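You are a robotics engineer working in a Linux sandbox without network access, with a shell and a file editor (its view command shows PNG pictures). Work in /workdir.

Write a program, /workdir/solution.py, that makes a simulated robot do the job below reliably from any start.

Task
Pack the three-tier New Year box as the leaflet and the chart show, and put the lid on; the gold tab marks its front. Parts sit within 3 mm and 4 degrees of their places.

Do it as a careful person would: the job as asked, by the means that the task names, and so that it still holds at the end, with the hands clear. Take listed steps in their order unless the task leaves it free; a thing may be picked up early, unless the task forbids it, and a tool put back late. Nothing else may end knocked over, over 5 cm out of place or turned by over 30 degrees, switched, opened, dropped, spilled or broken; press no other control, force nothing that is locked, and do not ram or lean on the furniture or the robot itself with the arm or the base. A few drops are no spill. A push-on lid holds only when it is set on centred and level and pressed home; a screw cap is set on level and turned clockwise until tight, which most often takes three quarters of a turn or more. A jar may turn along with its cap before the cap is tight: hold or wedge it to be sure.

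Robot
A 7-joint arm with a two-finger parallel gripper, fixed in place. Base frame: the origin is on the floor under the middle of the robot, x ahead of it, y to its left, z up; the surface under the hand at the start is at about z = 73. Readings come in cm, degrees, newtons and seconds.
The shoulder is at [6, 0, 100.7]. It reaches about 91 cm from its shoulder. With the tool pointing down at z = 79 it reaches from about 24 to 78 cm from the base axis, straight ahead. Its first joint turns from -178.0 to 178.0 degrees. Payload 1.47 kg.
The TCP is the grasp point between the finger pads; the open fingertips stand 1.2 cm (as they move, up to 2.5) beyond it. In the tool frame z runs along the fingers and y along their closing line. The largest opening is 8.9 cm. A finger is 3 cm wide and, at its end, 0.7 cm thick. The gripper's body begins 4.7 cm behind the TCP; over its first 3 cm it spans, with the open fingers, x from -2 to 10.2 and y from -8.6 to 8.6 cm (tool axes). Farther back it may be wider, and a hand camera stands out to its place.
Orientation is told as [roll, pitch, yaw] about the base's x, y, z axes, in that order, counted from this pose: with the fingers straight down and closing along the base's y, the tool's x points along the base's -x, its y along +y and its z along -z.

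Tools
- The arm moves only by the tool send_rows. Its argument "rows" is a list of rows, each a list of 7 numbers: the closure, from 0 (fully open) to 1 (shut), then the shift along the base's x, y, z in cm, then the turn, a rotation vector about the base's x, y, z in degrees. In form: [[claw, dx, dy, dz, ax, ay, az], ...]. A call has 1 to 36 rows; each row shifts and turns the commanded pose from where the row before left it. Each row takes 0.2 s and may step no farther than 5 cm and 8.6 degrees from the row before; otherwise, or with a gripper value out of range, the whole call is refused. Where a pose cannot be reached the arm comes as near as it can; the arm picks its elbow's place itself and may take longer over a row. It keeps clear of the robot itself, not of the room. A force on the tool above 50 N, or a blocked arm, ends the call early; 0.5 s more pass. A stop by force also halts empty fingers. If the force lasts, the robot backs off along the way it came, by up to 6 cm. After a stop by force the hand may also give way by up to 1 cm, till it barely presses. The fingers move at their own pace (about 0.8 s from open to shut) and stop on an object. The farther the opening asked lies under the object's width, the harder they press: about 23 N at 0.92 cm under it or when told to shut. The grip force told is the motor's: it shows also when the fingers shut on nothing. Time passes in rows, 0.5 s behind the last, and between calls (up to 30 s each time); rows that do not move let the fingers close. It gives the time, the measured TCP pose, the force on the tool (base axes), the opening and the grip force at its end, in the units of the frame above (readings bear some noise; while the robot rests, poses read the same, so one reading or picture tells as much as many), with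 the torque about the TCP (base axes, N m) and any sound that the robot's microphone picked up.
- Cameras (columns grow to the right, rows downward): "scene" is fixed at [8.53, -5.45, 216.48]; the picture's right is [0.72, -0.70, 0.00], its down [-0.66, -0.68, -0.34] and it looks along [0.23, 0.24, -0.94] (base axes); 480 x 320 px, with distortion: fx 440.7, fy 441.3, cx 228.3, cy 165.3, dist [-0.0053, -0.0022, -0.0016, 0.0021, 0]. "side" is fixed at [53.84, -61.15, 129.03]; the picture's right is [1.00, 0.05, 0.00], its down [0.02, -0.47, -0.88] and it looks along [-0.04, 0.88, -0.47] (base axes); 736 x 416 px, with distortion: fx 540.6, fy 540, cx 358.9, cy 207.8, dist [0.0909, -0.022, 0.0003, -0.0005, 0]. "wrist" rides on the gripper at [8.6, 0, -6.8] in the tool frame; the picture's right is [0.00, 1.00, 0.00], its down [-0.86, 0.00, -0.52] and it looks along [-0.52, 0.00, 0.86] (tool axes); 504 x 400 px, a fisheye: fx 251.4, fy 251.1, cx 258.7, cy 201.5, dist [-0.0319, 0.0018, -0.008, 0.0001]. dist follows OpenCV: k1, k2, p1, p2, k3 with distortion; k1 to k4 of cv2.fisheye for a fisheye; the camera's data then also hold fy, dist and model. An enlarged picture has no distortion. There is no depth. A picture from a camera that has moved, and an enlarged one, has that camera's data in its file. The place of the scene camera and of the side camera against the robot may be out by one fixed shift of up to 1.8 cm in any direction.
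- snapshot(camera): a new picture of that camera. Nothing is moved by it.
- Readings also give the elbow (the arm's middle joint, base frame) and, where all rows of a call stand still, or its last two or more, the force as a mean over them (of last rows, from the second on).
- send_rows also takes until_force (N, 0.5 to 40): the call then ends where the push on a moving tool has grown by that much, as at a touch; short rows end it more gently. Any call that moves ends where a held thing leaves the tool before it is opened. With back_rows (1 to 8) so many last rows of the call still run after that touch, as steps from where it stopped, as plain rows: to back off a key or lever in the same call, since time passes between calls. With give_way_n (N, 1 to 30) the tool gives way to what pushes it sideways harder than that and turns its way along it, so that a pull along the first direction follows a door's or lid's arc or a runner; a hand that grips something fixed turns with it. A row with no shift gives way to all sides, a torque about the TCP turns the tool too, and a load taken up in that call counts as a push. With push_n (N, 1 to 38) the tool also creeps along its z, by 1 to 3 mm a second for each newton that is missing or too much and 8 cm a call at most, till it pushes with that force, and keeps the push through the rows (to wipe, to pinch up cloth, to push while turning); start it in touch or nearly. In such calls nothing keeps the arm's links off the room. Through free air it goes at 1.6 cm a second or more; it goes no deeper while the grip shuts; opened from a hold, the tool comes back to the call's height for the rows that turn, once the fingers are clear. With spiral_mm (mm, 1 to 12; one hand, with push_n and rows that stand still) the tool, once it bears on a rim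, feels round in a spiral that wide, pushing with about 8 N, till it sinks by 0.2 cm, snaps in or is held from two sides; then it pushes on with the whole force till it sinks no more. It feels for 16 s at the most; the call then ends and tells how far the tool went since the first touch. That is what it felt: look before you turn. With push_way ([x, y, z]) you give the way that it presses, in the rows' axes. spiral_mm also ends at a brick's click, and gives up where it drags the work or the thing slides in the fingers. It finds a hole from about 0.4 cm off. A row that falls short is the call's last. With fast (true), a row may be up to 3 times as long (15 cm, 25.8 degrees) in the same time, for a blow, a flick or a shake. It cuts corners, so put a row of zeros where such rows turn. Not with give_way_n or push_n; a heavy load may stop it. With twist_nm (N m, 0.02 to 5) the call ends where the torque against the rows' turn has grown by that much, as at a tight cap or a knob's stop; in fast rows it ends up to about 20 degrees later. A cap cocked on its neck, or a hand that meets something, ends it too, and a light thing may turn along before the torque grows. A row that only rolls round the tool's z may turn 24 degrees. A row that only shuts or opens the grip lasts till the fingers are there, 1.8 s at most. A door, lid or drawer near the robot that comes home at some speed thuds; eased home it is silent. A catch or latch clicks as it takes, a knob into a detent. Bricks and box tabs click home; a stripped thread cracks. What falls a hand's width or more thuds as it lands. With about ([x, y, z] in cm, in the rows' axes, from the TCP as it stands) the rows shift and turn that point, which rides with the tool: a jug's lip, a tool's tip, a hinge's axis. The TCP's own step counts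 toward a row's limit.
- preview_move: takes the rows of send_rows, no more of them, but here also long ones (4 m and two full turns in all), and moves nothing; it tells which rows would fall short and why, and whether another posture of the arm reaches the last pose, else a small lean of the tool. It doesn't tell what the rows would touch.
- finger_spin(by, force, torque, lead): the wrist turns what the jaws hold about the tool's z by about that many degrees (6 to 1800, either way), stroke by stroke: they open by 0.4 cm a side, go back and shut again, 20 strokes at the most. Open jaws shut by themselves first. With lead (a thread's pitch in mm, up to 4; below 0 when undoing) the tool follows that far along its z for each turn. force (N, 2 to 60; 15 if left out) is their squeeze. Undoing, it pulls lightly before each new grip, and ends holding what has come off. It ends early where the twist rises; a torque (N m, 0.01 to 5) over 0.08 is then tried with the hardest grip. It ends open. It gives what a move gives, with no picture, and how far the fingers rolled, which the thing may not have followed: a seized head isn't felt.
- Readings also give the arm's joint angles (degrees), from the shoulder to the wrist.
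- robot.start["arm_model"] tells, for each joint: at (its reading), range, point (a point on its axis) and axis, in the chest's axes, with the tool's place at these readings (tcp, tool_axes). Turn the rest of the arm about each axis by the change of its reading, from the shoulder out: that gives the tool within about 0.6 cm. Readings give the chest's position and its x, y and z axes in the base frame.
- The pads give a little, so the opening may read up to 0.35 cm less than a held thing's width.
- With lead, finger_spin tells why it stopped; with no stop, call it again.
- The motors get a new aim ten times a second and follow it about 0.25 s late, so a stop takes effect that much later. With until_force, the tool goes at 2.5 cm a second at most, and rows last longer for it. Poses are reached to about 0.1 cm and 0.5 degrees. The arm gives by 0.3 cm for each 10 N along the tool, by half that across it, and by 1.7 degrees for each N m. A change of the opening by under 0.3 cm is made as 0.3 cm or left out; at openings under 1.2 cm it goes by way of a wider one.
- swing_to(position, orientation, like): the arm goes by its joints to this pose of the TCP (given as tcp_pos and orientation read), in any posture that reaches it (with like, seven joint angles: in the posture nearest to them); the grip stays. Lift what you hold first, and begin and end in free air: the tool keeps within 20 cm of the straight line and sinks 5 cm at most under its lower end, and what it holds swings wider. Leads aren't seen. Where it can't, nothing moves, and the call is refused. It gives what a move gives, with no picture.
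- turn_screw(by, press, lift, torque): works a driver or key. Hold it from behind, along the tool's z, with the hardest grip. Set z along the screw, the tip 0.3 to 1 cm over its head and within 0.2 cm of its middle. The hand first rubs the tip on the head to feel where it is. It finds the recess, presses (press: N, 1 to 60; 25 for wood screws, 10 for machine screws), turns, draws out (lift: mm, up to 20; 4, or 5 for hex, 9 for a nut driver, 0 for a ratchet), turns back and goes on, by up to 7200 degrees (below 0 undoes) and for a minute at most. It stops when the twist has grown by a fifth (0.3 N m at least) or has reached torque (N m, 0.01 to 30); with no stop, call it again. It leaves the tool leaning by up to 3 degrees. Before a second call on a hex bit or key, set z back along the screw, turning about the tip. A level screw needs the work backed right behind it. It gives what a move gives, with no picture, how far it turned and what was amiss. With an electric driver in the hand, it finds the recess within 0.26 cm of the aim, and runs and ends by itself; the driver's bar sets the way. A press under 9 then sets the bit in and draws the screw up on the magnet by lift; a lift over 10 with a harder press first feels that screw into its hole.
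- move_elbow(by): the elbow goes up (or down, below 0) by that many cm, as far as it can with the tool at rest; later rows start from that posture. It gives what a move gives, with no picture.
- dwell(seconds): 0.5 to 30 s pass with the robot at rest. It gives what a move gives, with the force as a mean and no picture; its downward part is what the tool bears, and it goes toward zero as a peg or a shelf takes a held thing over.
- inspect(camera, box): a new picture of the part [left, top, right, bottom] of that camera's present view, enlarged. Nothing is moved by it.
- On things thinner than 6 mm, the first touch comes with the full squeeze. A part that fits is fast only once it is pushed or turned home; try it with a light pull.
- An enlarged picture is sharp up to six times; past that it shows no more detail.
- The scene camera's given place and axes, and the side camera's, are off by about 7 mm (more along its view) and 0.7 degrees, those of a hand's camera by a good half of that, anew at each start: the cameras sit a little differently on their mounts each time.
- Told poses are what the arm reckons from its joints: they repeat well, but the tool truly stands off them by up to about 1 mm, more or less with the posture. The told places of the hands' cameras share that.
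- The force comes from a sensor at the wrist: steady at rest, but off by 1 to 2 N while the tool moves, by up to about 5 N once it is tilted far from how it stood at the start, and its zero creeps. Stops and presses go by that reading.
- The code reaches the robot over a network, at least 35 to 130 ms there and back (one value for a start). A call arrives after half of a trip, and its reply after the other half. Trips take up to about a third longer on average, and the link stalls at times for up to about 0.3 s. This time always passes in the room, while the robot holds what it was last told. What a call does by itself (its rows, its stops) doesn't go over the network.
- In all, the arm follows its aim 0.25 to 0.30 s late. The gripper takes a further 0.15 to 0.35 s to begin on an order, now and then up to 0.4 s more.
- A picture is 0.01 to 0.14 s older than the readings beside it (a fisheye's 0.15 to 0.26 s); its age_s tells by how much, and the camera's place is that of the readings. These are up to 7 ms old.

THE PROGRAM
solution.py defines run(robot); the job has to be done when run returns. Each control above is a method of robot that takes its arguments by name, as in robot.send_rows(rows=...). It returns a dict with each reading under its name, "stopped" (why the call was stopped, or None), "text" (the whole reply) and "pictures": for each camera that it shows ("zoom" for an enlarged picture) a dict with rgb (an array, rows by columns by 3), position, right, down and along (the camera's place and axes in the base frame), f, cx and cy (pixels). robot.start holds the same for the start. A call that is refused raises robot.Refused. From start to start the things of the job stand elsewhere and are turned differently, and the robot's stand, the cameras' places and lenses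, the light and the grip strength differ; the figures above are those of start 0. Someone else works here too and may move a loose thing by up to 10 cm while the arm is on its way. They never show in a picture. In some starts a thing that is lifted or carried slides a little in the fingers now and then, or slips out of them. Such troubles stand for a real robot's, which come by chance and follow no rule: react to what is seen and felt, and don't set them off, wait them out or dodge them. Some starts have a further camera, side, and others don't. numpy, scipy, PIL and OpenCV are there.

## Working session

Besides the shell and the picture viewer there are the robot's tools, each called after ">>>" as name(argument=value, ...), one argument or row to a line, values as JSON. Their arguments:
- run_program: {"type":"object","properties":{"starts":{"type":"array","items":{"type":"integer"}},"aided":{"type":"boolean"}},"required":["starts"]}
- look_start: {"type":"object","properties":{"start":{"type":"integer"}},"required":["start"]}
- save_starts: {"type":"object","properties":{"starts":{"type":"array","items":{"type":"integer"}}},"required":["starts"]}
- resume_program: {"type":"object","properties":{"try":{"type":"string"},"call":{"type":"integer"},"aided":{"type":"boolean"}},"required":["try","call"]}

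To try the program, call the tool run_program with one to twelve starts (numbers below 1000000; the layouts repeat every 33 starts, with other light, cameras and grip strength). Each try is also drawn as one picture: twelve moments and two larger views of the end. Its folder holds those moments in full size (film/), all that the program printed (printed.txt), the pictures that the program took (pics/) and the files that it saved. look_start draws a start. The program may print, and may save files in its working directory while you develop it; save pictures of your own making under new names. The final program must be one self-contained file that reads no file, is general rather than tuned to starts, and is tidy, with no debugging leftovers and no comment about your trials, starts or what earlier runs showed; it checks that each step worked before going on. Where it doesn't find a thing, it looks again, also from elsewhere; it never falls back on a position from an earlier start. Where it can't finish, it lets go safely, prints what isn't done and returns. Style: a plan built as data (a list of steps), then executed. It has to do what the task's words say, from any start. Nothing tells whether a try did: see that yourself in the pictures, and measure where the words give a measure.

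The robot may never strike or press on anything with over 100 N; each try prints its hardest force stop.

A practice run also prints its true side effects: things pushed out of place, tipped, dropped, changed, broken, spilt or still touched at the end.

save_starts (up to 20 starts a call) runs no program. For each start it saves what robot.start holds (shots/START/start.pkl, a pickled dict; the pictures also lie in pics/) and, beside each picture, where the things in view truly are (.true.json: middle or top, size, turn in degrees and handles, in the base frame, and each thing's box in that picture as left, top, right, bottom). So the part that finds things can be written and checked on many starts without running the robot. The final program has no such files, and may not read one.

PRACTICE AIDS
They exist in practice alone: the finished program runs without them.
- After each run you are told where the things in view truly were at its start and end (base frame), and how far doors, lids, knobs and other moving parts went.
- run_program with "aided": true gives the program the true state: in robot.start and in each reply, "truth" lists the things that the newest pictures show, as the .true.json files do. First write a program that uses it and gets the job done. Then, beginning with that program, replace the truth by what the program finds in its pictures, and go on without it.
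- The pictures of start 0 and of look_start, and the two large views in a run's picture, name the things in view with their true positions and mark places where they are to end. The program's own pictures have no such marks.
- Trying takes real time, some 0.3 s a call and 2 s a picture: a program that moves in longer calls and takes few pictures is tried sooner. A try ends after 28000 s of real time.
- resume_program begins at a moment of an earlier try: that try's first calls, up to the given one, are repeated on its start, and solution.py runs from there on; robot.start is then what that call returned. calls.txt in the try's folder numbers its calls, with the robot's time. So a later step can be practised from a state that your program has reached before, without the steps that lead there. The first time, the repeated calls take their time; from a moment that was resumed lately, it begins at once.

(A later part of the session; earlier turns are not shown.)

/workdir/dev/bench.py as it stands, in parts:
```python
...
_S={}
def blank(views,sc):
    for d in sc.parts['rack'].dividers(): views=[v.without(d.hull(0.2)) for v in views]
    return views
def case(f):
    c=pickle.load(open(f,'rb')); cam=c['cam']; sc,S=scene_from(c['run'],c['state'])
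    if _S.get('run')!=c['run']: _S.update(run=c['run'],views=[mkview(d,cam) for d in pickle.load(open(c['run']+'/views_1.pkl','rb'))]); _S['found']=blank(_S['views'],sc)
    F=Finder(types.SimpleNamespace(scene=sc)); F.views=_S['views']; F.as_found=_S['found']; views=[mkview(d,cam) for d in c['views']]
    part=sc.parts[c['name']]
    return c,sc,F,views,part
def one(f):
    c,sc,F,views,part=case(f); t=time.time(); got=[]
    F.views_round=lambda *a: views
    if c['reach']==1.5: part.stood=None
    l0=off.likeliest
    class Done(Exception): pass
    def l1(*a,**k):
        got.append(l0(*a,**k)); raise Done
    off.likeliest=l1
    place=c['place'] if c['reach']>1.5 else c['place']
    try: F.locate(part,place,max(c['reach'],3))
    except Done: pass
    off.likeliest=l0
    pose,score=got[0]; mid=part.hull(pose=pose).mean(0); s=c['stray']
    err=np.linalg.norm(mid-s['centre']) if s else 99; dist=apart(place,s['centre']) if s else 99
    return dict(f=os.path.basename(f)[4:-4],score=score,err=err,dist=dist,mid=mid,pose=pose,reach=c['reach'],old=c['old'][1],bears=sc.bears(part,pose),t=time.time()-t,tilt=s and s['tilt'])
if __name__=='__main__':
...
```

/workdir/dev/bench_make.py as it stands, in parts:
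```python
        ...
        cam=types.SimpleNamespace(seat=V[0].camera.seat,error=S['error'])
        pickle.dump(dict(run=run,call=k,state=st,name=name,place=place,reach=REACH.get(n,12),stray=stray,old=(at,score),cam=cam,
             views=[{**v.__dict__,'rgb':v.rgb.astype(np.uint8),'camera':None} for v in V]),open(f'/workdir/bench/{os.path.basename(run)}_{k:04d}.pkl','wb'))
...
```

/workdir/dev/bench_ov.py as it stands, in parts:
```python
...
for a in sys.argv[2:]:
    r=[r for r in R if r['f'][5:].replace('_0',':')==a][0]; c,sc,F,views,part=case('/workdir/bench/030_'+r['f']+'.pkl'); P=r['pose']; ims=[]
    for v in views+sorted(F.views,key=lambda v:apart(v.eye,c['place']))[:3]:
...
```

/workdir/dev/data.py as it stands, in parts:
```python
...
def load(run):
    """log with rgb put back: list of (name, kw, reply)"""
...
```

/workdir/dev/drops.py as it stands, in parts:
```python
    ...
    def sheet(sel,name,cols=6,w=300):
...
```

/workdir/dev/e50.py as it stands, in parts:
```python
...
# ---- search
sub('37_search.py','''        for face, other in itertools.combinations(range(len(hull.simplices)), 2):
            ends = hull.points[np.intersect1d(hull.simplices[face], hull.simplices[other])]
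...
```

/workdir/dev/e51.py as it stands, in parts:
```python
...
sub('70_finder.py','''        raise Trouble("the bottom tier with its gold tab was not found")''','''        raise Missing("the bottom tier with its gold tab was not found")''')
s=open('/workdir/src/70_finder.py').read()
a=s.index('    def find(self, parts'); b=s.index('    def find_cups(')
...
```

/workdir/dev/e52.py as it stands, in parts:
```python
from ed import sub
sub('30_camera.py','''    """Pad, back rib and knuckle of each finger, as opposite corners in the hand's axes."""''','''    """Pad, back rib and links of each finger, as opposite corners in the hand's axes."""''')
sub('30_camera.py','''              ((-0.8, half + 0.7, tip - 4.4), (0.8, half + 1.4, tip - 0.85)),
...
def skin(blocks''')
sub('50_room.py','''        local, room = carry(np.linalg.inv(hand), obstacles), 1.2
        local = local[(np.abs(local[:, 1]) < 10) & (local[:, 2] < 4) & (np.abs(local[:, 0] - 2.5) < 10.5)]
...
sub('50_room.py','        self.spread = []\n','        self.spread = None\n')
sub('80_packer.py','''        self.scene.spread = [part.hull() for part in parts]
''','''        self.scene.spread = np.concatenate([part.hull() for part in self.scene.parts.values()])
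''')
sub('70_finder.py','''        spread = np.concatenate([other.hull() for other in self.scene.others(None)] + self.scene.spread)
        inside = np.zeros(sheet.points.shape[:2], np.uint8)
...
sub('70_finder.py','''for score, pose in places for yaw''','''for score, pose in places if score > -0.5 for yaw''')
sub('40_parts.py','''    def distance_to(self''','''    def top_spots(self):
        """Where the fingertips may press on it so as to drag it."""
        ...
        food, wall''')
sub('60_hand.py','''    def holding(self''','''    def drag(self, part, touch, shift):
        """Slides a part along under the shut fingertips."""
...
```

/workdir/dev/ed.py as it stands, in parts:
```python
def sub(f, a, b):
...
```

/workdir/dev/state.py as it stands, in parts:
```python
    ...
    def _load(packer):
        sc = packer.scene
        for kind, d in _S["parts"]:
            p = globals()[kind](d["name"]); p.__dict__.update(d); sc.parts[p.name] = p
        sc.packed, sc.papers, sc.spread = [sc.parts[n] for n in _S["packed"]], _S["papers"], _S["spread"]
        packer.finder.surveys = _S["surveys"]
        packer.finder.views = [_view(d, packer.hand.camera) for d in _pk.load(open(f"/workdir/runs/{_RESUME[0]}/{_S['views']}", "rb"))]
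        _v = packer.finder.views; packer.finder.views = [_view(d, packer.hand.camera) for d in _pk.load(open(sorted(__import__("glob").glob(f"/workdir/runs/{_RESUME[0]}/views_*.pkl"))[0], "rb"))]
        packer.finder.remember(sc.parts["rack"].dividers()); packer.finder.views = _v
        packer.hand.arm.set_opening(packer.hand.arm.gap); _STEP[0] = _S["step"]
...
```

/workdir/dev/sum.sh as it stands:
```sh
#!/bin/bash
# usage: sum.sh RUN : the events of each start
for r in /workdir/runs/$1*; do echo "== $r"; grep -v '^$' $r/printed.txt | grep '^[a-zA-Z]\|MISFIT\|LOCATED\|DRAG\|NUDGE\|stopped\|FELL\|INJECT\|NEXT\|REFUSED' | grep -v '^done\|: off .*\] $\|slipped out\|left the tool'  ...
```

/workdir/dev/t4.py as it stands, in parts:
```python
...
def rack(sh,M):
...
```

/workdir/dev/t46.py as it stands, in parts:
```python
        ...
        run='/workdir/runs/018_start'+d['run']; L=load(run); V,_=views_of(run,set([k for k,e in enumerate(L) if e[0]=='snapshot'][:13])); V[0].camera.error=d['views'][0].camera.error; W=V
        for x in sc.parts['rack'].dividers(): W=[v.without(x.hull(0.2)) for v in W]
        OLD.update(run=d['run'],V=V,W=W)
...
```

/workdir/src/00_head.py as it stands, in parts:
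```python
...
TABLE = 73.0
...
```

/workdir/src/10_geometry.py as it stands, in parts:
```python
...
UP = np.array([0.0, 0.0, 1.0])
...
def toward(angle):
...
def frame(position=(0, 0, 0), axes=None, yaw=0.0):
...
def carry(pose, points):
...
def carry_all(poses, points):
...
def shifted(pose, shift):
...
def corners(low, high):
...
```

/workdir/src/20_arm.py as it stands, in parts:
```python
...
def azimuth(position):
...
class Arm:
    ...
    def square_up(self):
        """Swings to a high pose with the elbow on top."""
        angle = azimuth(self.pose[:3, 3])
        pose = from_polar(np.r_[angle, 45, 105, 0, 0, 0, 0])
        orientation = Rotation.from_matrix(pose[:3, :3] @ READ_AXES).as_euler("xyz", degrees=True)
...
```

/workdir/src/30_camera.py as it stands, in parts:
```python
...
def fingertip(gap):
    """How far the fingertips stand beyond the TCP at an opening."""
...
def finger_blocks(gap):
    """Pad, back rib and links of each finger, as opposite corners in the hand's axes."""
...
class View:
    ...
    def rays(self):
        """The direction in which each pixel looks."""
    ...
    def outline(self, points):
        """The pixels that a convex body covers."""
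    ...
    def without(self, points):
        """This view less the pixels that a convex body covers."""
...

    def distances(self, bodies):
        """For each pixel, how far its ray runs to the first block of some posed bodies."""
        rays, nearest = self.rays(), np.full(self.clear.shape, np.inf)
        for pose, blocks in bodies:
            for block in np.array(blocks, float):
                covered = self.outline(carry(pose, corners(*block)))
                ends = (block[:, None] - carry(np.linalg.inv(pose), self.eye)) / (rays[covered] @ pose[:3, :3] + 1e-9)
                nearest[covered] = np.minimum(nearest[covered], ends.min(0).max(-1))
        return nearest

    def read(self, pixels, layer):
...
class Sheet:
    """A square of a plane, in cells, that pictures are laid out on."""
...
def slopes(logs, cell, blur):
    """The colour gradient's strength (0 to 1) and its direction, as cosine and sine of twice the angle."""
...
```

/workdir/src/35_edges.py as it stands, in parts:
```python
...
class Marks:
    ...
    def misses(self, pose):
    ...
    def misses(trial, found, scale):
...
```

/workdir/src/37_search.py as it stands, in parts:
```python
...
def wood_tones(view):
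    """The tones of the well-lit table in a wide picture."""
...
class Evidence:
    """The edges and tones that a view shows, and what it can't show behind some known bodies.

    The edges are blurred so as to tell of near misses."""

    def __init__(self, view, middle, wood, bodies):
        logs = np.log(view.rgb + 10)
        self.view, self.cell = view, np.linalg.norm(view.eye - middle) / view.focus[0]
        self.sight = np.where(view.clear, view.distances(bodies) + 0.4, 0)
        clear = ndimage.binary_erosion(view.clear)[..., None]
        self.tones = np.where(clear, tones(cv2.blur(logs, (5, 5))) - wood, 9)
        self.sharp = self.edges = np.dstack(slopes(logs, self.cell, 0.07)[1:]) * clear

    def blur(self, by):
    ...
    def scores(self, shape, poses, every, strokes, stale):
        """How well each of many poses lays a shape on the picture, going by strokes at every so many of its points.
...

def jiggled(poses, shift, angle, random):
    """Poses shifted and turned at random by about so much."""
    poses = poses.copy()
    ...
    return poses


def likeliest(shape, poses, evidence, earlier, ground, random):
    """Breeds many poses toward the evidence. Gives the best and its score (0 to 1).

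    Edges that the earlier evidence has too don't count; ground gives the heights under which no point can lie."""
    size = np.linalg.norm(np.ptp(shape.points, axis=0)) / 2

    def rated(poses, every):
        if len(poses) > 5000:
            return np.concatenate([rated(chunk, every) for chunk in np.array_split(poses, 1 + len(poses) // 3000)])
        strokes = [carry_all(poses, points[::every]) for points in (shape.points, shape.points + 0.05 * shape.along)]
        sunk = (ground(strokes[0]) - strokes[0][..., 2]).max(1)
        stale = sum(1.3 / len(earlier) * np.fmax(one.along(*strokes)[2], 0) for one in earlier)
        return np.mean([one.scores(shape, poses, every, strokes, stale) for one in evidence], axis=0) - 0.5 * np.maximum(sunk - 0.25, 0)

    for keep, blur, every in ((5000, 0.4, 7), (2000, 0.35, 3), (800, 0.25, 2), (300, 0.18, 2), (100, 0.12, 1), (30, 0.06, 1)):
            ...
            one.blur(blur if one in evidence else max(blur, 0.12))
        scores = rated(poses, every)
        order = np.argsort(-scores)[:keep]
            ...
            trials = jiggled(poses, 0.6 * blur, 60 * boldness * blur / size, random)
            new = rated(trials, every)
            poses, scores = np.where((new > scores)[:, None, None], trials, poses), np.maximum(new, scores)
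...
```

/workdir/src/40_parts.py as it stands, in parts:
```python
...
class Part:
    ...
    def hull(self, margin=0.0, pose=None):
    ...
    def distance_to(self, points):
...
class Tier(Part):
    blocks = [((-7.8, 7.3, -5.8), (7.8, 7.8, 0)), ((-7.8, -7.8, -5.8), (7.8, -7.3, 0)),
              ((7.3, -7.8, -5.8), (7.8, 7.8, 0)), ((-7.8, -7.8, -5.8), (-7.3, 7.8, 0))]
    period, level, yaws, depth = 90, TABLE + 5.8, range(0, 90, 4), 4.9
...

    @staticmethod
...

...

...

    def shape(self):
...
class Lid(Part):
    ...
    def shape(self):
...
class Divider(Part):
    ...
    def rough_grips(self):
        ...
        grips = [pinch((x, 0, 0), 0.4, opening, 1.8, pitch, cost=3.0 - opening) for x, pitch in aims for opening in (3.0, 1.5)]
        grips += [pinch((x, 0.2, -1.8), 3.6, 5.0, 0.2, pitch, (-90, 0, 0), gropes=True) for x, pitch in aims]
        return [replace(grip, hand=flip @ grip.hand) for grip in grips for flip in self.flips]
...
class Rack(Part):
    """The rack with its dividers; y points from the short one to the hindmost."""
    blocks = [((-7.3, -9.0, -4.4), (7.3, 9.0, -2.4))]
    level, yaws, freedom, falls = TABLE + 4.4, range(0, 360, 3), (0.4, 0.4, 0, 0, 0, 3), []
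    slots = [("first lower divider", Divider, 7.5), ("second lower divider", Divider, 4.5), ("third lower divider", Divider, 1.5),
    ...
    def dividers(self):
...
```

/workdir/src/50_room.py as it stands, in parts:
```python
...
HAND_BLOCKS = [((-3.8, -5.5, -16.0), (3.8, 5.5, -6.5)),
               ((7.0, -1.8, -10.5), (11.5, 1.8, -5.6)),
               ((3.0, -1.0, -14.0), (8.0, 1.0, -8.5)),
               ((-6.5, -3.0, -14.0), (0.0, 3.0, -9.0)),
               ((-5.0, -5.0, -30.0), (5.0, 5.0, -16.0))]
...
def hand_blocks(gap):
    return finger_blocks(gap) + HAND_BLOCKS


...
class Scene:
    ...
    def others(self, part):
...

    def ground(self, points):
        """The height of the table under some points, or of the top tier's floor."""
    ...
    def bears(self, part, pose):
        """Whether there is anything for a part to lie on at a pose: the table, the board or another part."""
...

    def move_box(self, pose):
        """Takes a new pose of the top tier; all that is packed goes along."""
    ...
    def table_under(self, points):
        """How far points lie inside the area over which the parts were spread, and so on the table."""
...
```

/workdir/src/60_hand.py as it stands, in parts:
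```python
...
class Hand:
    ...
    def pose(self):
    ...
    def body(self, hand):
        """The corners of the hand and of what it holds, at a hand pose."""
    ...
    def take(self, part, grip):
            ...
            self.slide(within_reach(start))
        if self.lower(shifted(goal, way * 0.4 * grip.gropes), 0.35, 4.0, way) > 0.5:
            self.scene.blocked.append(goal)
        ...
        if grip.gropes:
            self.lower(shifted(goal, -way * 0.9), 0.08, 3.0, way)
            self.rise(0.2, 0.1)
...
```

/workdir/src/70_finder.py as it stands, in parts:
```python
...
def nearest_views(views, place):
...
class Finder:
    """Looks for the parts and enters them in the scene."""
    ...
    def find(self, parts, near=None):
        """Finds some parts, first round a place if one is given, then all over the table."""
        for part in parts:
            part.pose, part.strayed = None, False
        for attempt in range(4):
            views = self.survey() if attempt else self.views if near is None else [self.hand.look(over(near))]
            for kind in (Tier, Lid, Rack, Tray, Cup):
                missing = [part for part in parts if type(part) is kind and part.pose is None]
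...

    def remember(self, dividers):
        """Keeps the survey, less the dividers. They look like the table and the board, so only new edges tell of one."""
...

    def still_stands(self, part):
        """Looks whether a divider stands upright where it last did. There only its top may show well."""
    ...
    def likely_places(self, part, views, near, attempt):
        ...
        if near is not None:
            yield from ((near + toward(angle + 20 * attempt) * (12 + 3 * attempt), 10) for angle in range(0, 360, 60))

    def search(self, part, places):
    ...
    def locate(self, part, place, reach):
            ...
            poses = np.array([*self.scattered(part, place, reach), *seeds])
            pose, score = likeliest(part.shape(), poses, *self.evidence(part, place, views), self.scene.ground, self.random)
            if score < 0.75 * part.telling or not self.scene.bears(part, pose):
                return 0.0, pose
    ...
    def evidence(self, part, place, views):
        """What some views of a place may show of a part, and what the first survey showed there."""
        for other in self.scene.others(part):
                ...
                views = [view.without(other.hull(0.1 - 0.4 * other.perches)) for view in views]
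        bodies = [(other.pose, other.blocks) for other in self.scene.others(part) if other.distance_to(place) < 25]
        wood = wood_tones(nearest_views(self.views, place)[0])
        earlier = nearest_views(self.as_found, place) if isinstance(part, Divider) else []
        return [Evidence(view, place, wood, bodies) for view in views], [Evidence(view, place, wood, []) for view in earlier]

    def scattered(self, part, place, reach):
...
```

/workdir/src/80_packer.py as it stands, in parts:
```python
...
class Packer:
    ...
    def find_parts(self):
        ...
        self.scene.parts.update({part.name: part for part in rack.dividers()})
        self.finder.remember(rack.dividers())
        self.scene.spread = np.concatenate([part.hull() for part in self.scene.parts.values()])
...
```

>>> run_program(
  starts=[77,79,81,82],
  aided=true,
)

```text
start 77: the program ran to its end; ended at 245 s after 126 calls; force stops 0; side effects: none; picture: runs/031_start77/film.png
truly, at the start (base frame, cm): footed bottom tier middle [48.7, 38.0, 76.5], turned -133.0 degrees; lacquer tier middle [25.9, 32.5, 75.9], turned 132.0 degrees; lacquer tier middle [36.3, 56.0, 75.9], turned -37.0 degrees; lacquer lid middle [20.5, 74.6, 74.6], turned 134.0 degrees; long divider middle [11.5, 62.9, 75.6], turned -36.0 degrees; long divider middle [9.7, 60.4, 75.6], turned -36.0 degrees; long divider middle [8.0, 58.0, 75.6], turned -36.0 degrees; long divider middle [6.2, 55.6, 75.6], turned -36.0 degrees; long divider middle [4.4, 53.2, 75.6], turned -36.0 degrees; short divider middle [2.5, 50.9, 75.6], turned -36.0 degrees; taro cup middle [75.6, -9.7, 74.8], turned 41.0 degrees; carrot cup middle [48.6, 8.5, 75.8], turned 117.0 degrees; lotus root cup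 middle [73.1, 12.2, 75.8], turned -86.0 degrees; kelp roll cup middle [71.4, 3.5, 75.8], turned -133.0 degrees; black bean cup middle [43.2, 4.1, 74.8], turned 130.0 degrees; chestnut cup middle [38.6, 24.4, 74.8], turned 8.0 degrees
truly, at the end (base frame, cm): footed bottom tier middle [48.7, 38.0, 76.5], turned -133.0 degrees; lacquer tier middle [25.9, 32.5, 75.9], turned 132.0 degrees; lacquer tier middle [36.3, 56.0, 75.9], turned -37.0 degrees; lacquer lid middle [20.5, 74.6, 74.6], turned 134.0 degrees; long divider middle [40.9, 45.7, 73.7], turned -133.0 degrees; long divider middle [9.7, 60.4, 75.6], turned -36.0 degrees; long divider middle [8.0, 58.0, 75.6], turned -36.0 degrees; long divider middle [6.2, 55.6, 75.6], turned -36.0 degrees; long divider middle [4.4, 53.2, 75.6], turned -36.0 degrees; short divider middle [2.5, 50.9, 75.6], turned -36.0 degrees; taro cup middle [75.6, -9.7, 74.8], turned 41.0 degrees; carrot cup middle [48.6, 8.5, 75.8], turned 117.0 degrees; lotus root cup middle [73.1, 12.2, 75.8], turned -86.0 degrees; kelp roll cup middle [71.4, 3.5, 75.8], turned -133.0 degrees; black bean cup middle [43.2, 4.1, 74.8], turned 130.0 degrees; chestnut cup middle [38.6, 24.4, 74.8], turned 8.0 degrees

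start 79: the program ran to its end; ended at 565 s after 250 calls; force stops 0; side effects: none; picture: runs/031_start79/film.png
truly, at the start (base frame, cm): footed bottom tier middle [45.0, 39.4, 76.5], turned -42.0 degrees; lacquer tier middle [20.5, 46.3, 75.9], turned -38.0 degrees; lacquer tier middle [35.8, 58.8, 75.9], turned -48.0 degrees; lacquer lid middle [19.8, 74.9, 74.6], turned -37.0 degrees; long divider middle [12.0, 64.0, 75.6], turned -45.0 degrees; long divider middle [9.8, 61.9, 75.6], turned -45.0 degrees; long divider middle [7.7, 59.8, 75.6], turned -45.0 degrees; long divider middle [5.6, 57.7, 75.6], turned -45.0 degrees; long divider middle [3.4, 55.6, 75.6], turned -45.0 degrees; short divider middle [1.1, 53.6, 75.6], turned -45.0 degrees; taro cup middle [63.6, -5.8, 75.5], turned -127.0 degrees; carrot cup middle [70.3, 20.2, 75.8], turned -68.0 degrees; lotus root cup middle [34.0, 27.1, 74.8], turned -104.0 degrees; kelp roll cup middle [78.5, 14.3, 75.8], turned 64.0 degrees; black bean cup middle [80.2, 3.1, 74.8], turned -64.0 degrees; chestnut cup middle [43.2, 14.6, 75.4], turned -50.0 degrees
truly, at the end (base frame, cm): footed bottom tier middle [45.1, 39.4, 76.5], turned -42.0 degrees; lacquer tier middle [20.5, 46.3, 75.9], turned -38.0 degrees; lacquer tier middle [35.8, 58.8, 75.9], turned -48.0 degrees; lacquer lid middle [19.8, 74.9, 74.6], turned -37.0 degrees; long divider middle [45.3, 39.8, 76.9], turned 138.0 degrees; long divider middle [9.9, 61.9, 75.6], turned -45.0 degrees; long divider middle [7.9, 60.0, 75.6], turned -45.0 degrees; long divider middle [6.3, 58.9, 75.5], turned -45.0 degrees; long divider middle [3.5, 55.6, 75.6], turned -45.0 degrees; short divider middle [1.2, 53.6, 75.6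], turned -45.0 degrees; taro cup middle [63.6, -5.8, 75.5], turned -127.0 degrees; carrot cup middle [70.3, 20.2, 75.8], turned -68.0 degrees; lotus root cup middle [34.0, 27.1, 74.8], turned -104.0 degrees; kelp roll cup middle [78.5, 14.3, 75.8], turned 64.0 degrees; black bean cup middle [80.2, 3.1, 74.8], turned -64.0 degrees; chestnut cup middle [43.2, 14.6, 75.4], turned -50.0 degrees

start 81: the program ran to its end; ended at 894 s after 392 calls; force stops 0; side effects: none; picture: runs/031_start81/film.png
truly, at the start (base frame, cm): footed bottom tier middle [54.6, 10.8, 76.5], turned -93.0 degrees; lacquer tier middle [42.3, 30.2, 75.9], turned -89.0 degrees; lacquer tier middle [62.5, 32.0, 75.9], turned -78.0 degrees; lacquer lid middle [63.7, 53.4, 74.6], turned -2.0 degrees; long divider middle [51.2, 55.2, 75.6], turned -79.0 degrees; long divider middle [48.2, 54.6, 75.6], turned -79.0 degrees; long divider middle [45.3, 54.1, 75.6], turned -79.0 degrees; long divider middle [42.3, 53.5, 75.6], turned -79.0 degrees; long divider middle [39.4, 53.0, 75.6], turned -79.0 degrees; short divider middle [36.4, 52.6, 75.6], turned -79.0 degrees; taro cup middle [46.5, -8.2, 75.8], turned 78.0 degrees; carrot cup middle [56.2, -10.3, 75.8], turned 142.0 degrees; lotus root cup middle [35.0, 13.6, 74.8], turned 96.0 degrees; kelp roll cup middle [36.9, -17.9, 74.8], turned 61.0 degrees; black bean cup middle [69.4, 5.2, 74.8], turned -112.0 degrees; chestnut cup middle [31.2, -5.8, 74.8], turned -138.0 degrees
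truly, at the end (base frame, cm): footed bottom tier middle [54.6, 10.9, 76.5], turned -93.0 degrees; lacquer tier middle [55.0, 10.9, 82.3], turned -93.0 degrees; lacquer tier middle [54.9, 11.0, 87.5], turned -93.0 degrees; lacquer lid middle [63.7, 53.4, 74.6], turned -2.0 degrees; long divider middle [55.0, 10.9, 76.9], turned -93.0 degrees; long divider middle [55.0, 10.9, 82.1], turned -93.0 degrees; long divider middle [54.9, 11.0, 87.3], turned 87.0 degrees; long divider middle [55.0, 10.9, 76.9], turned 177.0 degrees; long divider middle [55.0, 10.9, 82.1], turned 177.0 degrees; short divider middle [51.7, 11.2, 87.3], turned -3.0 degrees; taro cup middle [46.5, -8.2, 75.8], turned 78.0 degrees; carrot cup middle [56.2, -10.3, 75.8], turned 142.0 degrees; lotus root cup middle [35.0, 13.6, 74.8], turned 96.0 degrees; kelp roll cup middle [36.9, -17.9, 74.8], turned 61.0 degrees; black bean cup middle [69.4, 5.2, 74.8], turned -112.0 degrees; chestnut cup middle [31.2, -5.8, 74.8], turned -138.0 degrees

start 82: the program ran to its end; ended at 1429 s after 600 calls; force stops 0; side effects: none; picture: runs/031_start82/film.png
truly, at the start (base frame, cm): footed bottom tier middle [47.6, 41.0, 76.5], turned 44.0 degrees; lacquer tier middle [22.4, 44.5, 75.9], turned -47.0 degrees; lacquer tier middle [35.5, 57.4, 75.9], turned -52.0 degrees; lacquer lid middle [18.3, 75.7, 74.6], turned 44.0 degrees; long divider middle [12.3, 66.6, 75.6], turned -44.0 degrees; long divider middle [10.2, 64.5, 75.6], turned -44.0 degrees; long divider middle [8.1, 62.3, 75.6], turned -44.0 degrees; long divider middle [6.0, 60.1, 75.6], turned -44.0 degrees; long divider middle [4.0, 58.0, 75.6], turned -44.0 degrees; short divider middle [1.7, 55.9, 75.6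], turned -44.0 degrees; taro cup middle [51.4, 2.9, 74.8], turned 133.0 degrees; carrot cup middle [40.5, 26.6, 74.8], turned 51.0 degrees; lotus root cup middle [31.5, 29.5, 74.8], turned 129.0 degrees; kelp roll cup middle [56.4, 14.3, 75.8], turned 11.0 degrees; black bean cup middle [63.6, 27.7, 75.8], turned 170.0 degrees; chestnut cup middle [58.6, -2.4, 74.8], turned -73.0 degrees
truly, at the end (base frame, cm): footed bottom tier middle [47.7, 41.0, 76.5], turned 44.0 degrees; lacquer tier middle [47.4, 41.3, 82.3], turned -46.0 degrees; lacquer tier middle [33.2, 45.1, 81.1], turned -41.0 degrees; lacquer lid middle [18.3, 75.7, 74.6], turned 44.0 degrees; long divider middle [47.4, 41.3, 76.9], turned -136.0 degrees; long divider middle [47.4, 41.3, 82.1], turned -136.0 degrees; long divider middle [33.4, 45.0, 81.0], turned -131.0 degrees; long divider middle [47.4, 41.3, 76.9], turned -46.0 degrees; long divider middle [47.4, 41.3, 82.1], turned -46.0 degrees; short divider middle [34.5, 46.1, 81.3], turned 49.0 degrees; taro cup middle [51.4, 2.9, 74.8], turned 133.0 degrees; carrot cup middle [40.5, 26.6, 74.8], turned 51.0 degrees; lotus root cup middle [31.5, 29.5, 74.8], turned 129.0 degrees; kelp roll cup middle [56.4, 14.3, 75.8], turned 11.0 degrees; black bean cup middle [63.6, 27.7, 75.8], turned 170.0 degrees; chestnut cup middle [58.6, -2.4, 74.8], turned -73.0 degrees
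```

```bash
cd /workdir && dev/sum.sh 031 165
```

```text
== /workdir/runs/031_start77
   [100] INJECT at row 10 hand [39.15, 43.0, 85.73]
   [108] FELL BACK first lower divider False
   [124] LOCATED first lower divider middle [40.9  45.59 74.02] up [-0.   -0.98 -0.22] score 0.40 truth ([40.9, 45.7, 73.7], 106)
   [124] DRAG first lower divider None 2 s
Stopped: there is no room to grip the first lower divider. Not done: bottom tier: divider from left to right; bottom tier: divider from front to back; bottom tier: c
real time 214 s, cpu 50 s, 127 calls
== /workdir/runs/031_start79
   [106] INJECT at row 0 hand [7.13, 56.05, 82.89]
   [114] FELL BACK first crossing divider False
   [128] LOCATED first crossing divider middle [ 6.48 58.89 74.75] up [ 0.01  0.99 -0.15] score 0.20 truth ([6.3, 58.9, 75.5], 115)
   [159] swing_to REFUSED it found no way there; nothing moved
first crossing divider: the arm fell short of its goal
   [171] FELL BACK first crossing divider False
   [185] LOCATED first crossing divider middle [ 6.52 58.91 74.9 ] up [0. 1. 0.] score 0.20 truth ([6.3, 58.9, 75.5], 115)
   [216] swing_to REFUSED it found no way there; nothing moved
first crossing divider: the arm fell short of its goal
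   [228] FELL BACK first crossing divider False
   [242] LOCATED first crossing divider middle [ 6.47 58.9  74.71] up [-0.  1. -0.] score 0.20 truth ([6.3, 58.9, 75.5], 115)
Stopped: DEV CAP on searches. Not done: bottom tier: divider from front to back; bottom tier: check; middle tier on; middle tier: divider from left to right; middle 
real time 565 s, cpu 204 s, 251 calls
== /workdir/runs/031_start81
   [158] INJECT at row 4 hand [44.28, 36.72, 83.35]
   [166] FELL BACK second crossing divider False
   [180] LOCATED second crossing divider middle [45.   41.45 74.44] up [0.15 0.99 0.  ] score 0.66 truth ([45.1, 41.4, 74.2], 89)
   [180] NEXT second crossing divider: w 3.6 open 5.0 pick [44.82 43.36 77.58] up [ 0.6 -0.  -0.8] -> place [50.23  7.49 90.03] up [-0.66 -0.   -0.75] part up [-1.  
   [192] NEXT second crossing divider: w 0.4 open 3.0 pick [47.49 10.55 92.21] up [-0.71  0.07 -0.71] -> place [ 49.31 -19.81  77.7 ] up [ 0.71 -0.   -0.71] part up 
second crossing divider: the second crossing divider is not where it was
   [196] FELL BACK second crossing divider False
   [210] LOCATED second crossing divider middle [47.31  7.55 87.89] up [ 0.99 -0.13  0.  ] score 0.44 truth ([47.4, 7.6, 87.5], 90)
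   [210] NEXT second crossing divider: w 0.4 open 3.0 pick [46.86  4.68 90.31] up [-0.7  -0.13 -0.7 ] -> place [ 51.4  -20.37  77.7 ] up [ 0.71 -0.   -0.71] part up 
   [227] FELL BACK second crossing divider True
   [227] NEXT second crossing divider: w 0.4 open 3.0 pick [ 51.74 -20.45  78.83] up [ 0.71  0.   -0.71] -> place [53.76  3.64 89.91] up [-0.71 -0.07 -0.71] part up 
   [237] NEXT second crossing divider: w 0.4 open 3.0 pick [47.98  3.98 89.94] up [ 0.82 -0.07 -0.57] -> place [ 51.74 -17.85  77.76] up [-0.57  0.   -0.82] part up 
   [256] FELL BACK second crossing divider True
   [299] INJECT at row 7 hand [50.34, 31.16, 92.77]
   [307] FELL BACK third lower divider False
   [321] LOCATED third lower divider middle [47.09 36.34 73.54] up [ 0. -1. -0.] score 0.62 truth ([47.2, 36.3, 73.2], 90)
   [321] NEXT third lower divider: w 3.6 open 5.0 pick [46.69 38.66 76.36] up [ 0.71 -0.   -0.71] -> place [50.35  7.53 95.17] up [-0.65 -0.01 -0.76] part up [-1.   
   [333] NEXT third lower divider: w 0.4 open 3.0 pick [47.42  4.78 95.22] up [-0.71 -0.07 -0.7 ] -> place [ 51.4  -20.37  77.7 ] up [ 0.71 -0.   -0.71] part up [0. 
   [350] FELL BACK third lower divider True
real time 869 s, cpu 110 s, 393 calls
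== /workdir/runs/031_start82
   [153] INJECT at row 0 hand [5.47, 56.38, 82.88]
   [161] FELL BACK second crossing divider True
   [200] INJECT at row 13 hand [43.77, 41.75, 96.26]
   [208] FELL BACK third lower divider False
   [224] LOCATED third lower divider middle [39.27 61.56 73.31] up [-0.  1.  0.] score 0.66 truth ([39.3, 61.6, 73.2], 90)
   [224] NEXT third lower divider: w 3.6 open 5.0 pick [38.96 63.34 75.7 ] up [-0. -0. -1.] -> place [54.52 25.02 75.59] up [ 0.  0. -1.] part up [0. 1. 0.]
   [235] FELL BACK third lower divider False
   [249] LOCATED third lower divider middle [53.64 23.48 74.29] up [ 0.  1. -0.] score 0.48 truth ([53.7, 23.5, 74.2], 90)
   [249] NEXT third lower divider: w 3.6 open 5.0 pick [50.37 20.53 77.17] up [ 0.57 -0.   -0.82] -> place [46.76 47.33 97.34] up [-0.78 -0.01 -0.62] part up [ 1.   
   [261] NEXT third lower divider: w 0.4 open 3.0 pick [42.7  47.28 95.2 ] up [ 0.82  0.06 -0.57] -> place [58.06 21.25 77.76] up [-0.57  0.   -0.82] part up [0. 0. 
   [279] FELL BACK third lower divider True
   [304] INJECT at row 4 hand [14.55, 51.34, 83.47]
   [312] FELL BACK short divider False
   [326] LOCATED short divider middle [15.11 54.66 73.35] up [-0.  1.  0.] score 0.66 truth ([15.1, 54.6, 73.2], 90)
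   [326] NEXT short divider: w 3.6 open 5.0 pick [14.14 51.98 76.03] up [ 0.82 -0.   -0.57] -> place [46.49 35.76 92.52] up [-0.52  0.   -0.86] part up [-1.    0.07 
   [339] NEXT short divider: w 0.4 open 3.0 pick [46.57 31.84 92.37] up [-0.82 -0.07 -0.57] -> place [58.29 21.5  77.76] up [ 0.57 -0.   -0.82] part up [0. 0. 1.]
short divider: the fingers did not get hold of the short divider
   [348] FELL BACK short divider False
   [362] LOCATED short divider middle [44.8  34.01 89.69] up [-1.    0.06 -0.01] score 0.39 truth ([44.9, 34.0, 89.5], 90)
   [374] LOCATED short divider middle [44.8  34.   89.69] up [-1.    0.06 -0.  ] score 0.38 truth ([44.9, 34.0, 89.5], 90)
   [386] LOCATED short divider middle [44.79 34.03 89.62] up [-1.    0.06 -0.02] score 0.39 truth ([44.9, 34.0, 89.5], 90)
   [398] LOCATED short divider middle [39.31 38.23 88.9 ] up [-0.  0. -1.] score 0.34 truth ([44.9, 34.0, 89.5], 90)
   [410] LOCATED short divider middle [44.79 34.03 89.74] up [-1.    0.07 -0.01] score 0.37 truth ([44.9, 34.0, 89.5], 90)
   [422] LOCATED short divider middle [44.81 33.98 90.43] up [ 1.   -0.07 -0.  ] score 0.33 truth ([44.9, 34.0, 89.5], 90)
   [434] LOCATED short divider middle [44.83 34.03 89.68] up [-1.    0.07 -0.01] score 0.36 truth ([44.9, 34.0, 89.5], 90)
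   [434] NEXT short divider: w 0.4 open 3.0 pick [37.43 40.19 91.86] up [-0.57  0.   -0.82] -> place [41.52 37.17 92.2 ] up [ 0.82  0.07 -0.57] part up [1.   0.07 0.
   [458] NEXT short divider: w 0.4 open 3.0 pick [37.52 41.57 97.19] up [-0.82  0.07 -0.57] -> place [59.49 21.5  77.76] up [ 0.57 -0.   -0.82] part up [0. 0. 1.]
short divider: the short divider is not where it was
   [462] FELL BACK short divider False
   [476] LOCATED short divider middle [41.43 35.41 87.76] up [-0. -0.  1.] score 0.21 truth ([47.4, 41.3, 82.1], 0)
   [488] LOCATED short divider middle [43.44 33.56 91.64] up [ 1.   -0.03  0.08] score 0.24 truth ([47.4, 41.3, 82.1], 0)
   [536] LOCATED short divider middle [43.75 33.46 87.15] up [-0.14 -0.    0.99] score 0.24 truth ([47.4, 41.3, 82.1], 0)
   [574] LOCATED short divider middle [42.05 35.03 88.84] up [0.4  0.05 0.92] score 0.23 truth ([47.4, 41.3, 82.1], 0)
   [586] LOCATED short divider middle [52.57 33.59 88.6 ] up [ 0.69 -0.35  0.64] score 0.20 truth ([47.4, 41.3, 82.1], 0)
Stopped: DEV CAP on searches. Not done: top tier: short divider in the front half; top tier: check
real time 1525 s, cpu 411 s, 601 calls
```

```bash
cd /workdir && grep -v '^$' runs/031_start82/printed.txt | sed -n '/\[339\] NEXT/,/\[348\]/p' | cut -c1-170; cd dev; python3 - <<'EOF'
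from data import *
L=load('/workdir/runs/031_start82'); print([(k,L[k][2].get('finger_gap')) for k in range(343,349)])
L=load('/workdir/runs/031_start79'); print([(k,L[k][0],L[k][2].get('tcp_pos'),L[k][2].get('joint angles')) for k in (156,157,158,160,161)])
EOF
python3 ov.py 031_start77 124; cp ../view/m.png /tmp/a.png; python3 ov.py 031_start79 128; cp ../view/m.png /tmp/b.png; python3 ov.py 031_start82 362 398;  python3 -c "
import cv2,numpy as np
cv2.imwrite('/workdir/view/m.png',np.vstack([cv2.imread(f) for f in ('/tmp/a.png','/tmp/b.png','/workdir/view/m.png')]))"
```

```text
   [339] NEXT short divider of 19 ways: width 0.4 open 3.0 pick [46.57 31.84 92.37] up [-0.82 -0.07 -0.57] -> place [58.29 21.5  77.76] up [ 0.57 -0.   -0.82] part up [0.
   [343] retrace ShortDivider short divider: at [45.79 32.7  89.7 ] yaw 43.1 tilt 90.0 d [-0.05 -0.17  0.  ] sup 0.70
   [345] lower f4.0: -0.04 over; side [-0.   -0.18] [-0.21 -0.08  0.09] F [-0.3, -0.8, 1.0] roll 83 
short divider: the fingers did not get hold of the short divider
   [348] STATE step top tier: short divider in the front half
[(343, None), (344, 3.01), (345, 3.01), (346, 0.91), (347, 1.5), (348, 1.5)]
[(156, 'inspect', None, None), (157, 'send_rows', [-22.71, 45.65, 108.05], [167.7, -10.3, -42.6, 115.7, -10.7, 46.4, 7.5]), (158, 'send_rows', [-18.84, 43.93, 108.11], [157.0, -17.3, -33.7, 122.2, -14.4, 47.1, 9.9]), (160, 'send_rows', [-22.86, 45.64, 108.01], [171.1, -10.9, -45.6, 115.8, -11.5, 46.2, 7.9]), (161, 'send_rows', [-22.85, 45.63, 108.01], [171.0, -10.9, -45.5, 115.8, -11.5, 46.2, 7.9])]
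```

View /workdir/view/m.png

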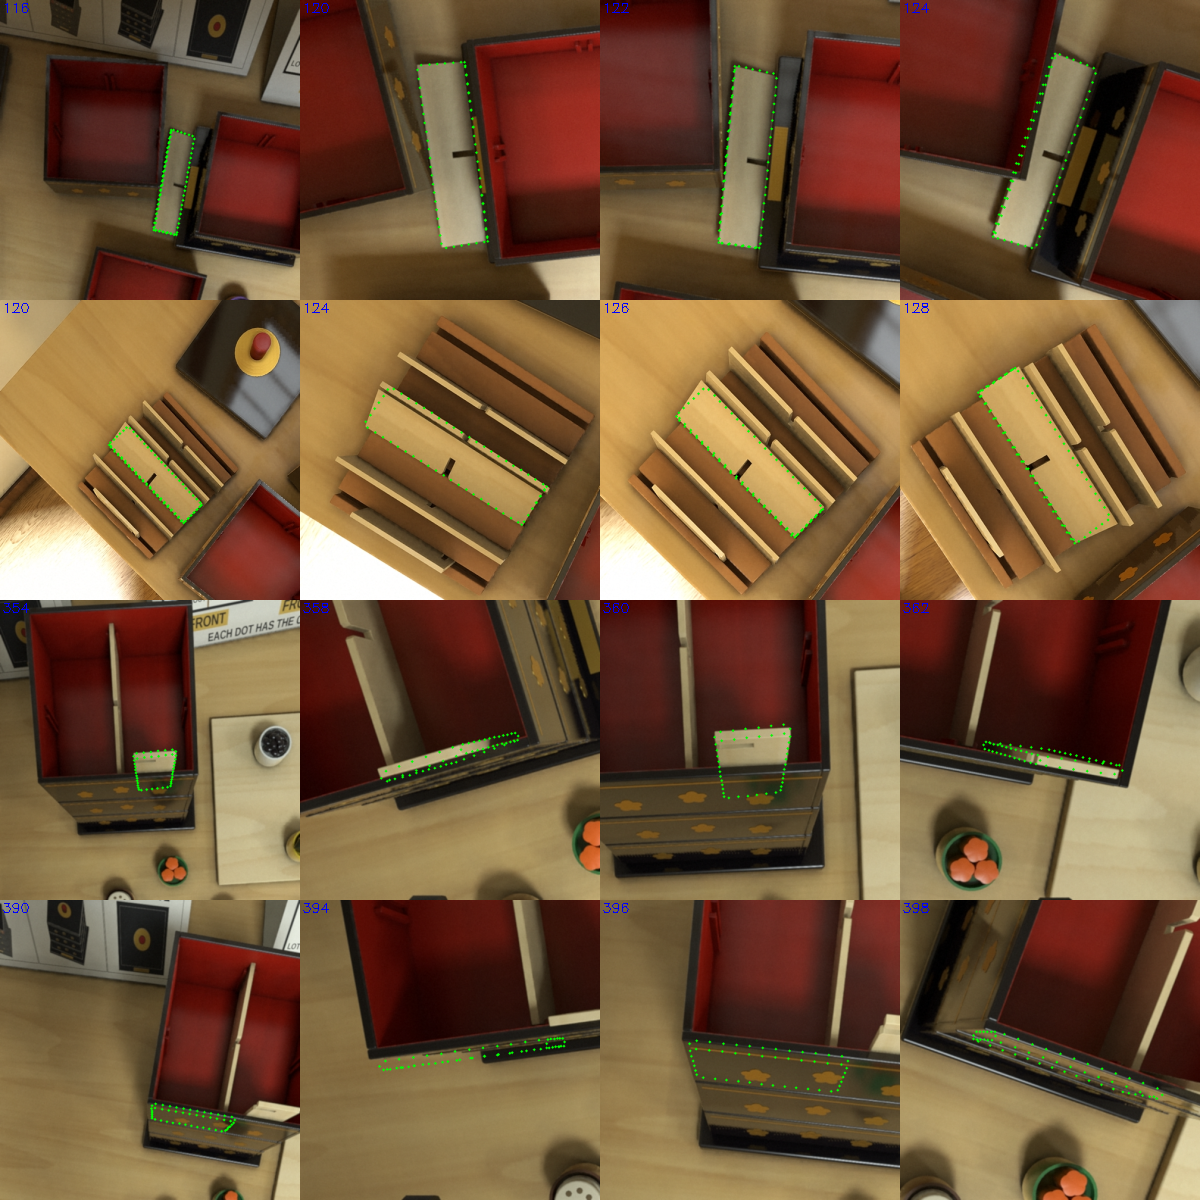

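```bash
cd /workdir/dev && PYTHONPATH=. python3 - <<'EOF'
from ed import sub
sub('37_search.py','''    """The edges and tones that a view shows, and what it can't show behind some known bodies.

    The edges are blurred so as to tell of near misses."""
''','''    """The edges and tones that a view shows, and what it can't show behind some known bodies.

    The edges of those bodies count for half. All edges are blurred so as to tell of near misses."""
''')
sub('37_search.py','''        self.sight = np.where(view.clear, view.distances(bodies) + 0.4, 0)
''','''        distances = view.distances(bodies)
        self.sight = np.where(view.clear, distances + 0.4, 0)
''')
sub('37_search.py','''        self.sharp = self.edges = np.dstack(slopes(logs, self.cell, 0.07)[1:]) * clear
''','''        creases = ndimage.maximum_filter(np.abs(ndimage.laplace(1 / distances)) > 0.005 / view.focus[0], round(0.4 / self.cell) | 1)
        self.sharp = self.edges = np.dstack(slopes(logs, self.cell, 0.07)[1:]) * clear * (1 - 0.5 * creases[..., None])
''')
sub('37_search.py','''def jiggled(''','''class Relief:
    """How high some parts stand round a place: the firm ones drawn a little thinner, and all a little thicker."""

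    def __init__(self, parts, place):
        self.sheet = Sheet(frame((*place[:2], TABLE)), 30, 0.15)
        self.thin = ndimage.minimum_filter(self.heights([part for part in parts if not part.perches]), 5)
        self.thick = ndimage.maximum_filter(self.heights(parts), 5)

    def heights(self, parts):
        bodies = [carry(part.pose, corners(*block)) for part in parts for block in part.blocks]
        tops = [np.where(distance_to(body, self.sheet.points) > 0, TABLE, body[:, 2].max()) for body in bodies]
        return np.max(tops + [self.sheet.points[..., 2]], axis=0)

    def misfit(self, points):
        """For each set of points, how far it sinks into the relief, and how far its lower half is from resting on it."""
        cells = ((points - self.sheet.points[0, 0]) / self.sheet.cell).round().astype(int).clip(0, len(self.thin) - 1)
        gaps = points[..., 2] - np.array([heights[cells[..., 1], cells[..., 0]] for heights in (self.thin, self.thick)])
        lower = points[..., 2] < points[..., 2].mean(1, keepdims=True) + 0.3
        return -gaps[0].min(1), np.where(lower, np.abs(gaps - 0.35), np.inf).min((0, 2)) - 0.75


def jiggled(''')
sub('37_search.py','poses, evidence, earlier, ground, random','poses, evidence, earlier, relief, random')
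sub('37_search.py','''don't count; ground gives the heights under which no point can lie."""''','''don't count, and a pose has to rest on the relief."""''')
sub('37_search.py','''    def rated(poses, every):
        if len(poses) > 5000:
            return np.concatenate([rated(chunk, every) for''','''    def rated(poses, every, blur):
        if len(poses) > 5000:
            return np.concatenate([rated(chunk, every, blur) for''')
sub('37_search.py','''        sunk = (ground(strokes[0]) - strokes[0][..., 2]).max(1)
''','''        sunk, afloat = relief.misfit(carry_all(poses, shape.points[::min(every, 2)]))
''')
sub('37_search.py','''        return np.mean([one.scores(shape, poses, every, strokes, stale) for one in evidence], axis=0) - 0.5 * np.maximum(sunk - 0.25, 0)
''','''        scores = np.mean([one.scores(shape, poses, every, strokes, stale) for one in evidence], axis=0)
        return scores - 0.5 * np.maximum(sunk - 0.25, 0) - 0.3 * np.maximum(afloat - 3 * (blur - 0.06), 0)
''')
sub('37_search.py','scores = rated(poses, every)','scores = rated(poses, every, blur)')
sub('37_search.py','new = rated(trials, every)','new = rated(trials, every, blur)')
s=open('/workdir/src/50_room.py').read(); a=s.index('    def ground('); b=s.index('    def move_box'); open('/workdir/src/50_room.py','w').write(s[:a]+s[b:])
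sub('70_finder.py','''*self.evidence(part, place, views), self.scene.ground, self.random)
            if score < 0.75 * part.telling or not self.scene.bears(part, pose):''','''*self.evidence(part, place, views), self.random)
            if score < 0.75 * part.telling:''')
sub('70_finder.py','''        """What some views of a place may show of a part, and what the first survey showed there."""''','''        """What some views of a place may show of a part, what the first survey showed there, and the relief there."""''')
sub('70_finder.py','''        bodies = [(other.pose, other.blocks) for other in self.scene.others(part) if other.distance_to(place) < 25]
        wood = wood_tones(nearest_views(self.views, place)[0])
''','''        near = [other for other in self.scene.others(part) if other.distance_to(place) < 25]
        wood = wood_tones(nearest_views(self.views, place)[0])
''')
sub('70_finder.py','''        return [Evidence(view, place, wood, bodies) for view in views], [Evidence(view, place, wood, []) for view in earlier]
''','''        return ([Evidence(view, place, wood, near) for view in views], [Evidence(view, place, wood, []) for view in earlier],
                Relief(near, place))
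''')
sub('30_camera.py','''    def distances(self, bodies):
        """For each pixel, how far its ray runs to the first block of some posed bodies."""''','''    def distances(self, parts):
        """For each pixel, how far its ray runs to the first block of some parts."""''')
sub('30_camera.py','''        for pose, blocks in bodies:
            for block in np.array(blocks, float):
                covered = self.outline(carry(pose, corners(*block)))
                ends = (block[:, None] - carry(np.linalg.inv(pose), self.eye)) / (rays[covered] @ pose[:3, :3] + 1e-9)
''','''        for part in parts:
            for block in np.array(part.blocks, float):
                covered = self.outline(carry(part.pose, corners(*block)))
                ends = (block[:, None] - carry(np.linalg.inv(part.pose), self.eye)) / (rays[covered] @ part.pose[:3, :3] + 1e-9)
''')
sub('37_search.py','behind some known bodies','behind some known parts'); sub('37_search.py','those bodies count','those parts count')
sub('37_search.py','middle, wood, bodies):','middle, wood, parts):'); sub('37_search.py','view.distances(bodies)','view.distances(parts)')
s=open('/workdir/src/70_finder.py').read(); a=s.index('    def remember('); b=s.index('    def still_stands')
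open('/workdir/src/70_finder.py','w').write(s[:a]+'''    def remember(self, rack):
        """Keeps the survey, less the rack. A divider looks like the table and the board, so only new edges tell of one."""
        self.as_found = [view.without(rack.hull(0.2) + UP * rise) for view in self.views for rise in (1.2,)]

'''+s[b:])
sub('70_finder.py','view.without(rack.hull(0.2) + UP * rise) for view in self.views for rise in (1.2,)]','view.without(np.r_[rack.hull(), rack.hull() + 2.6 * UP]) for view in self.views]')
sub('80_packer.py','remember(rack.dividers())','remember(rack)')
sub('40_parts.py','''    blocks = [((-7.3, -9.0, -4.4), (7.3, 9.0, -2.4))]
''','''    blocks = [((-7.3, -9.0, -4.4), (7.3, 9.0, -3.6))]
    blocks += [((-7.3, max(y - 1.1, -9), -3.6), (7.3, min(y + 1.1, 9), -2.4)) for y in range(-9, 10, 3)]
''')
sub('40_parts.py','''((-7.8, -7.8, -5.8), (-7.3, 7.8, 0))]''','''((-7.8, -7.8, -5.8), (-7.3, 7.8, 0)),
              ((-7.8, -7.8, -5.8), (7.8, 7.8, -4.9))]''')
# nothing else between the fingers; groping starts higher
sub('50_room.py','''    return finger_blocks(gap) + HAND_BLOCKS
''','''    """The fingers, the space between them and the rest of the hand."""
    return finger_blocks(gap) + [((-1.4, -gap / 2, -4.0), (1.4, gap / 2, fingertip(gap) - 0.2))] + HAND_BLOCKS
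''')
sub('40_parts.py','3.6, 5.0, 0.2, pitch, (-90, 0, 0), gropes=True)','3.6, 5.0, -0.1, pitch, (-90, 0, 0), gropes=True)')
sub('60_hand.py','self.lower(shifted(goal, way * 0.4 * grip.gropes), 0.35, 4.0, way) > 0.5','self.lower(goal, 0.35, 4.0, way) > 0.5')
sub('60_hand.py','-way * 0.9), 0.08','-way * 1.2), 0.08')
sub('20_arm.py','angle = azimuth(self.pose[:3, 3])\n        pose = from_polar','angle = float(np.clip(azimuth(self.pose[:3, 3]), -60, 85))\n        pose = from_polar')
sub('70_finder.py','''            yield from ((near + toward(angle + 20 * attempt) * (12 + 3 * attempt), 10) for angle in range(0, 360, 60))
''','''            places = [near + toward(angle + 20 * attempt) * (12 + 3 * attempt) for angle in range(0, 360, 60)]
            yield from ((place, 10) for place in places if self.scene.table_under(place) > -7)
''')
EOF
sed -i 's/packer.finder.remember(sc.parts\["rack"\].dividers())/packer.finder.remember(sc.parts["rack"])/' state.py
python3 - <<'EOF'
s=open('/workdir/dev/bench.py').read()
a=s.index('def blank'); b=s.index('def case')
s=s[:a]+"def blank(views,sc):\n    F=Finder(types.SimpleNamespace(scene=sc)); F.views=views; F.remember(sc.parts['rack']); return F.as_found\n"+s[b:]
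s=s.replace("bears=sc.bears(part,pose)","bears=True").replace("f=os.path.basename(f)[4:-4]","f=os.path.basename(f)[4:-4],file=f")
open('/workdir/dev/bench.py','w').write(s)
s=open('/workdir/dev/t46.py').read()
s=s.replace("for x in sc.parts['rack'].dividers(): W=[v.without(x.hull(0.2)) for v in W]","F.views=V; F.remember(sc.parts['rack']); W=F.as_found")
open('/workdir/dev/t46.py','w').write(s)
EOF
sed -i "s#case('/workdir/bench/030_'+r\['f'\]+'.pkl')#case(r['file'])#" bench_ov.py
sed -i 's/REACH.get(n,12)/REACH.get(n,1.5)/' bench_make.py; python3 bench_make.py 031 > /tmp/bm.txt; awk '{print $1,$2,$3}' /tmp/bm.txt | sed 's/031_start//' | tr '\n' ';'
```

```text
77 118 206000;77 124 65106;79 122 206000;79 128 65106;79 134 172000;79 140 172000;79 146 172000;79 152 172000;81 174 206000;81 180 65106;81 204 206000;81 210 65106;81 315 206000;81 321 65106;82 218 206000;82 224 65106;82 243 206000;82 249 65106;82 320 206000;82 326 39323;82 356 206000;82 362 39323;82 368 172000;82 374 39323;82 380 172000;82 392 172000;82 398 39323;82 404 172000;82 416 172000;82 428 172000;82 470 206000;82 476 39323;82 482 172000;82 488 39323;82 494 172000;82 506 172000;82 512 39323;82 518 172000;82 524 172000;82 530 172000;82 574 39323;82 580 172000;82 586 39323;82 592 172000;82 598 39323;
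```

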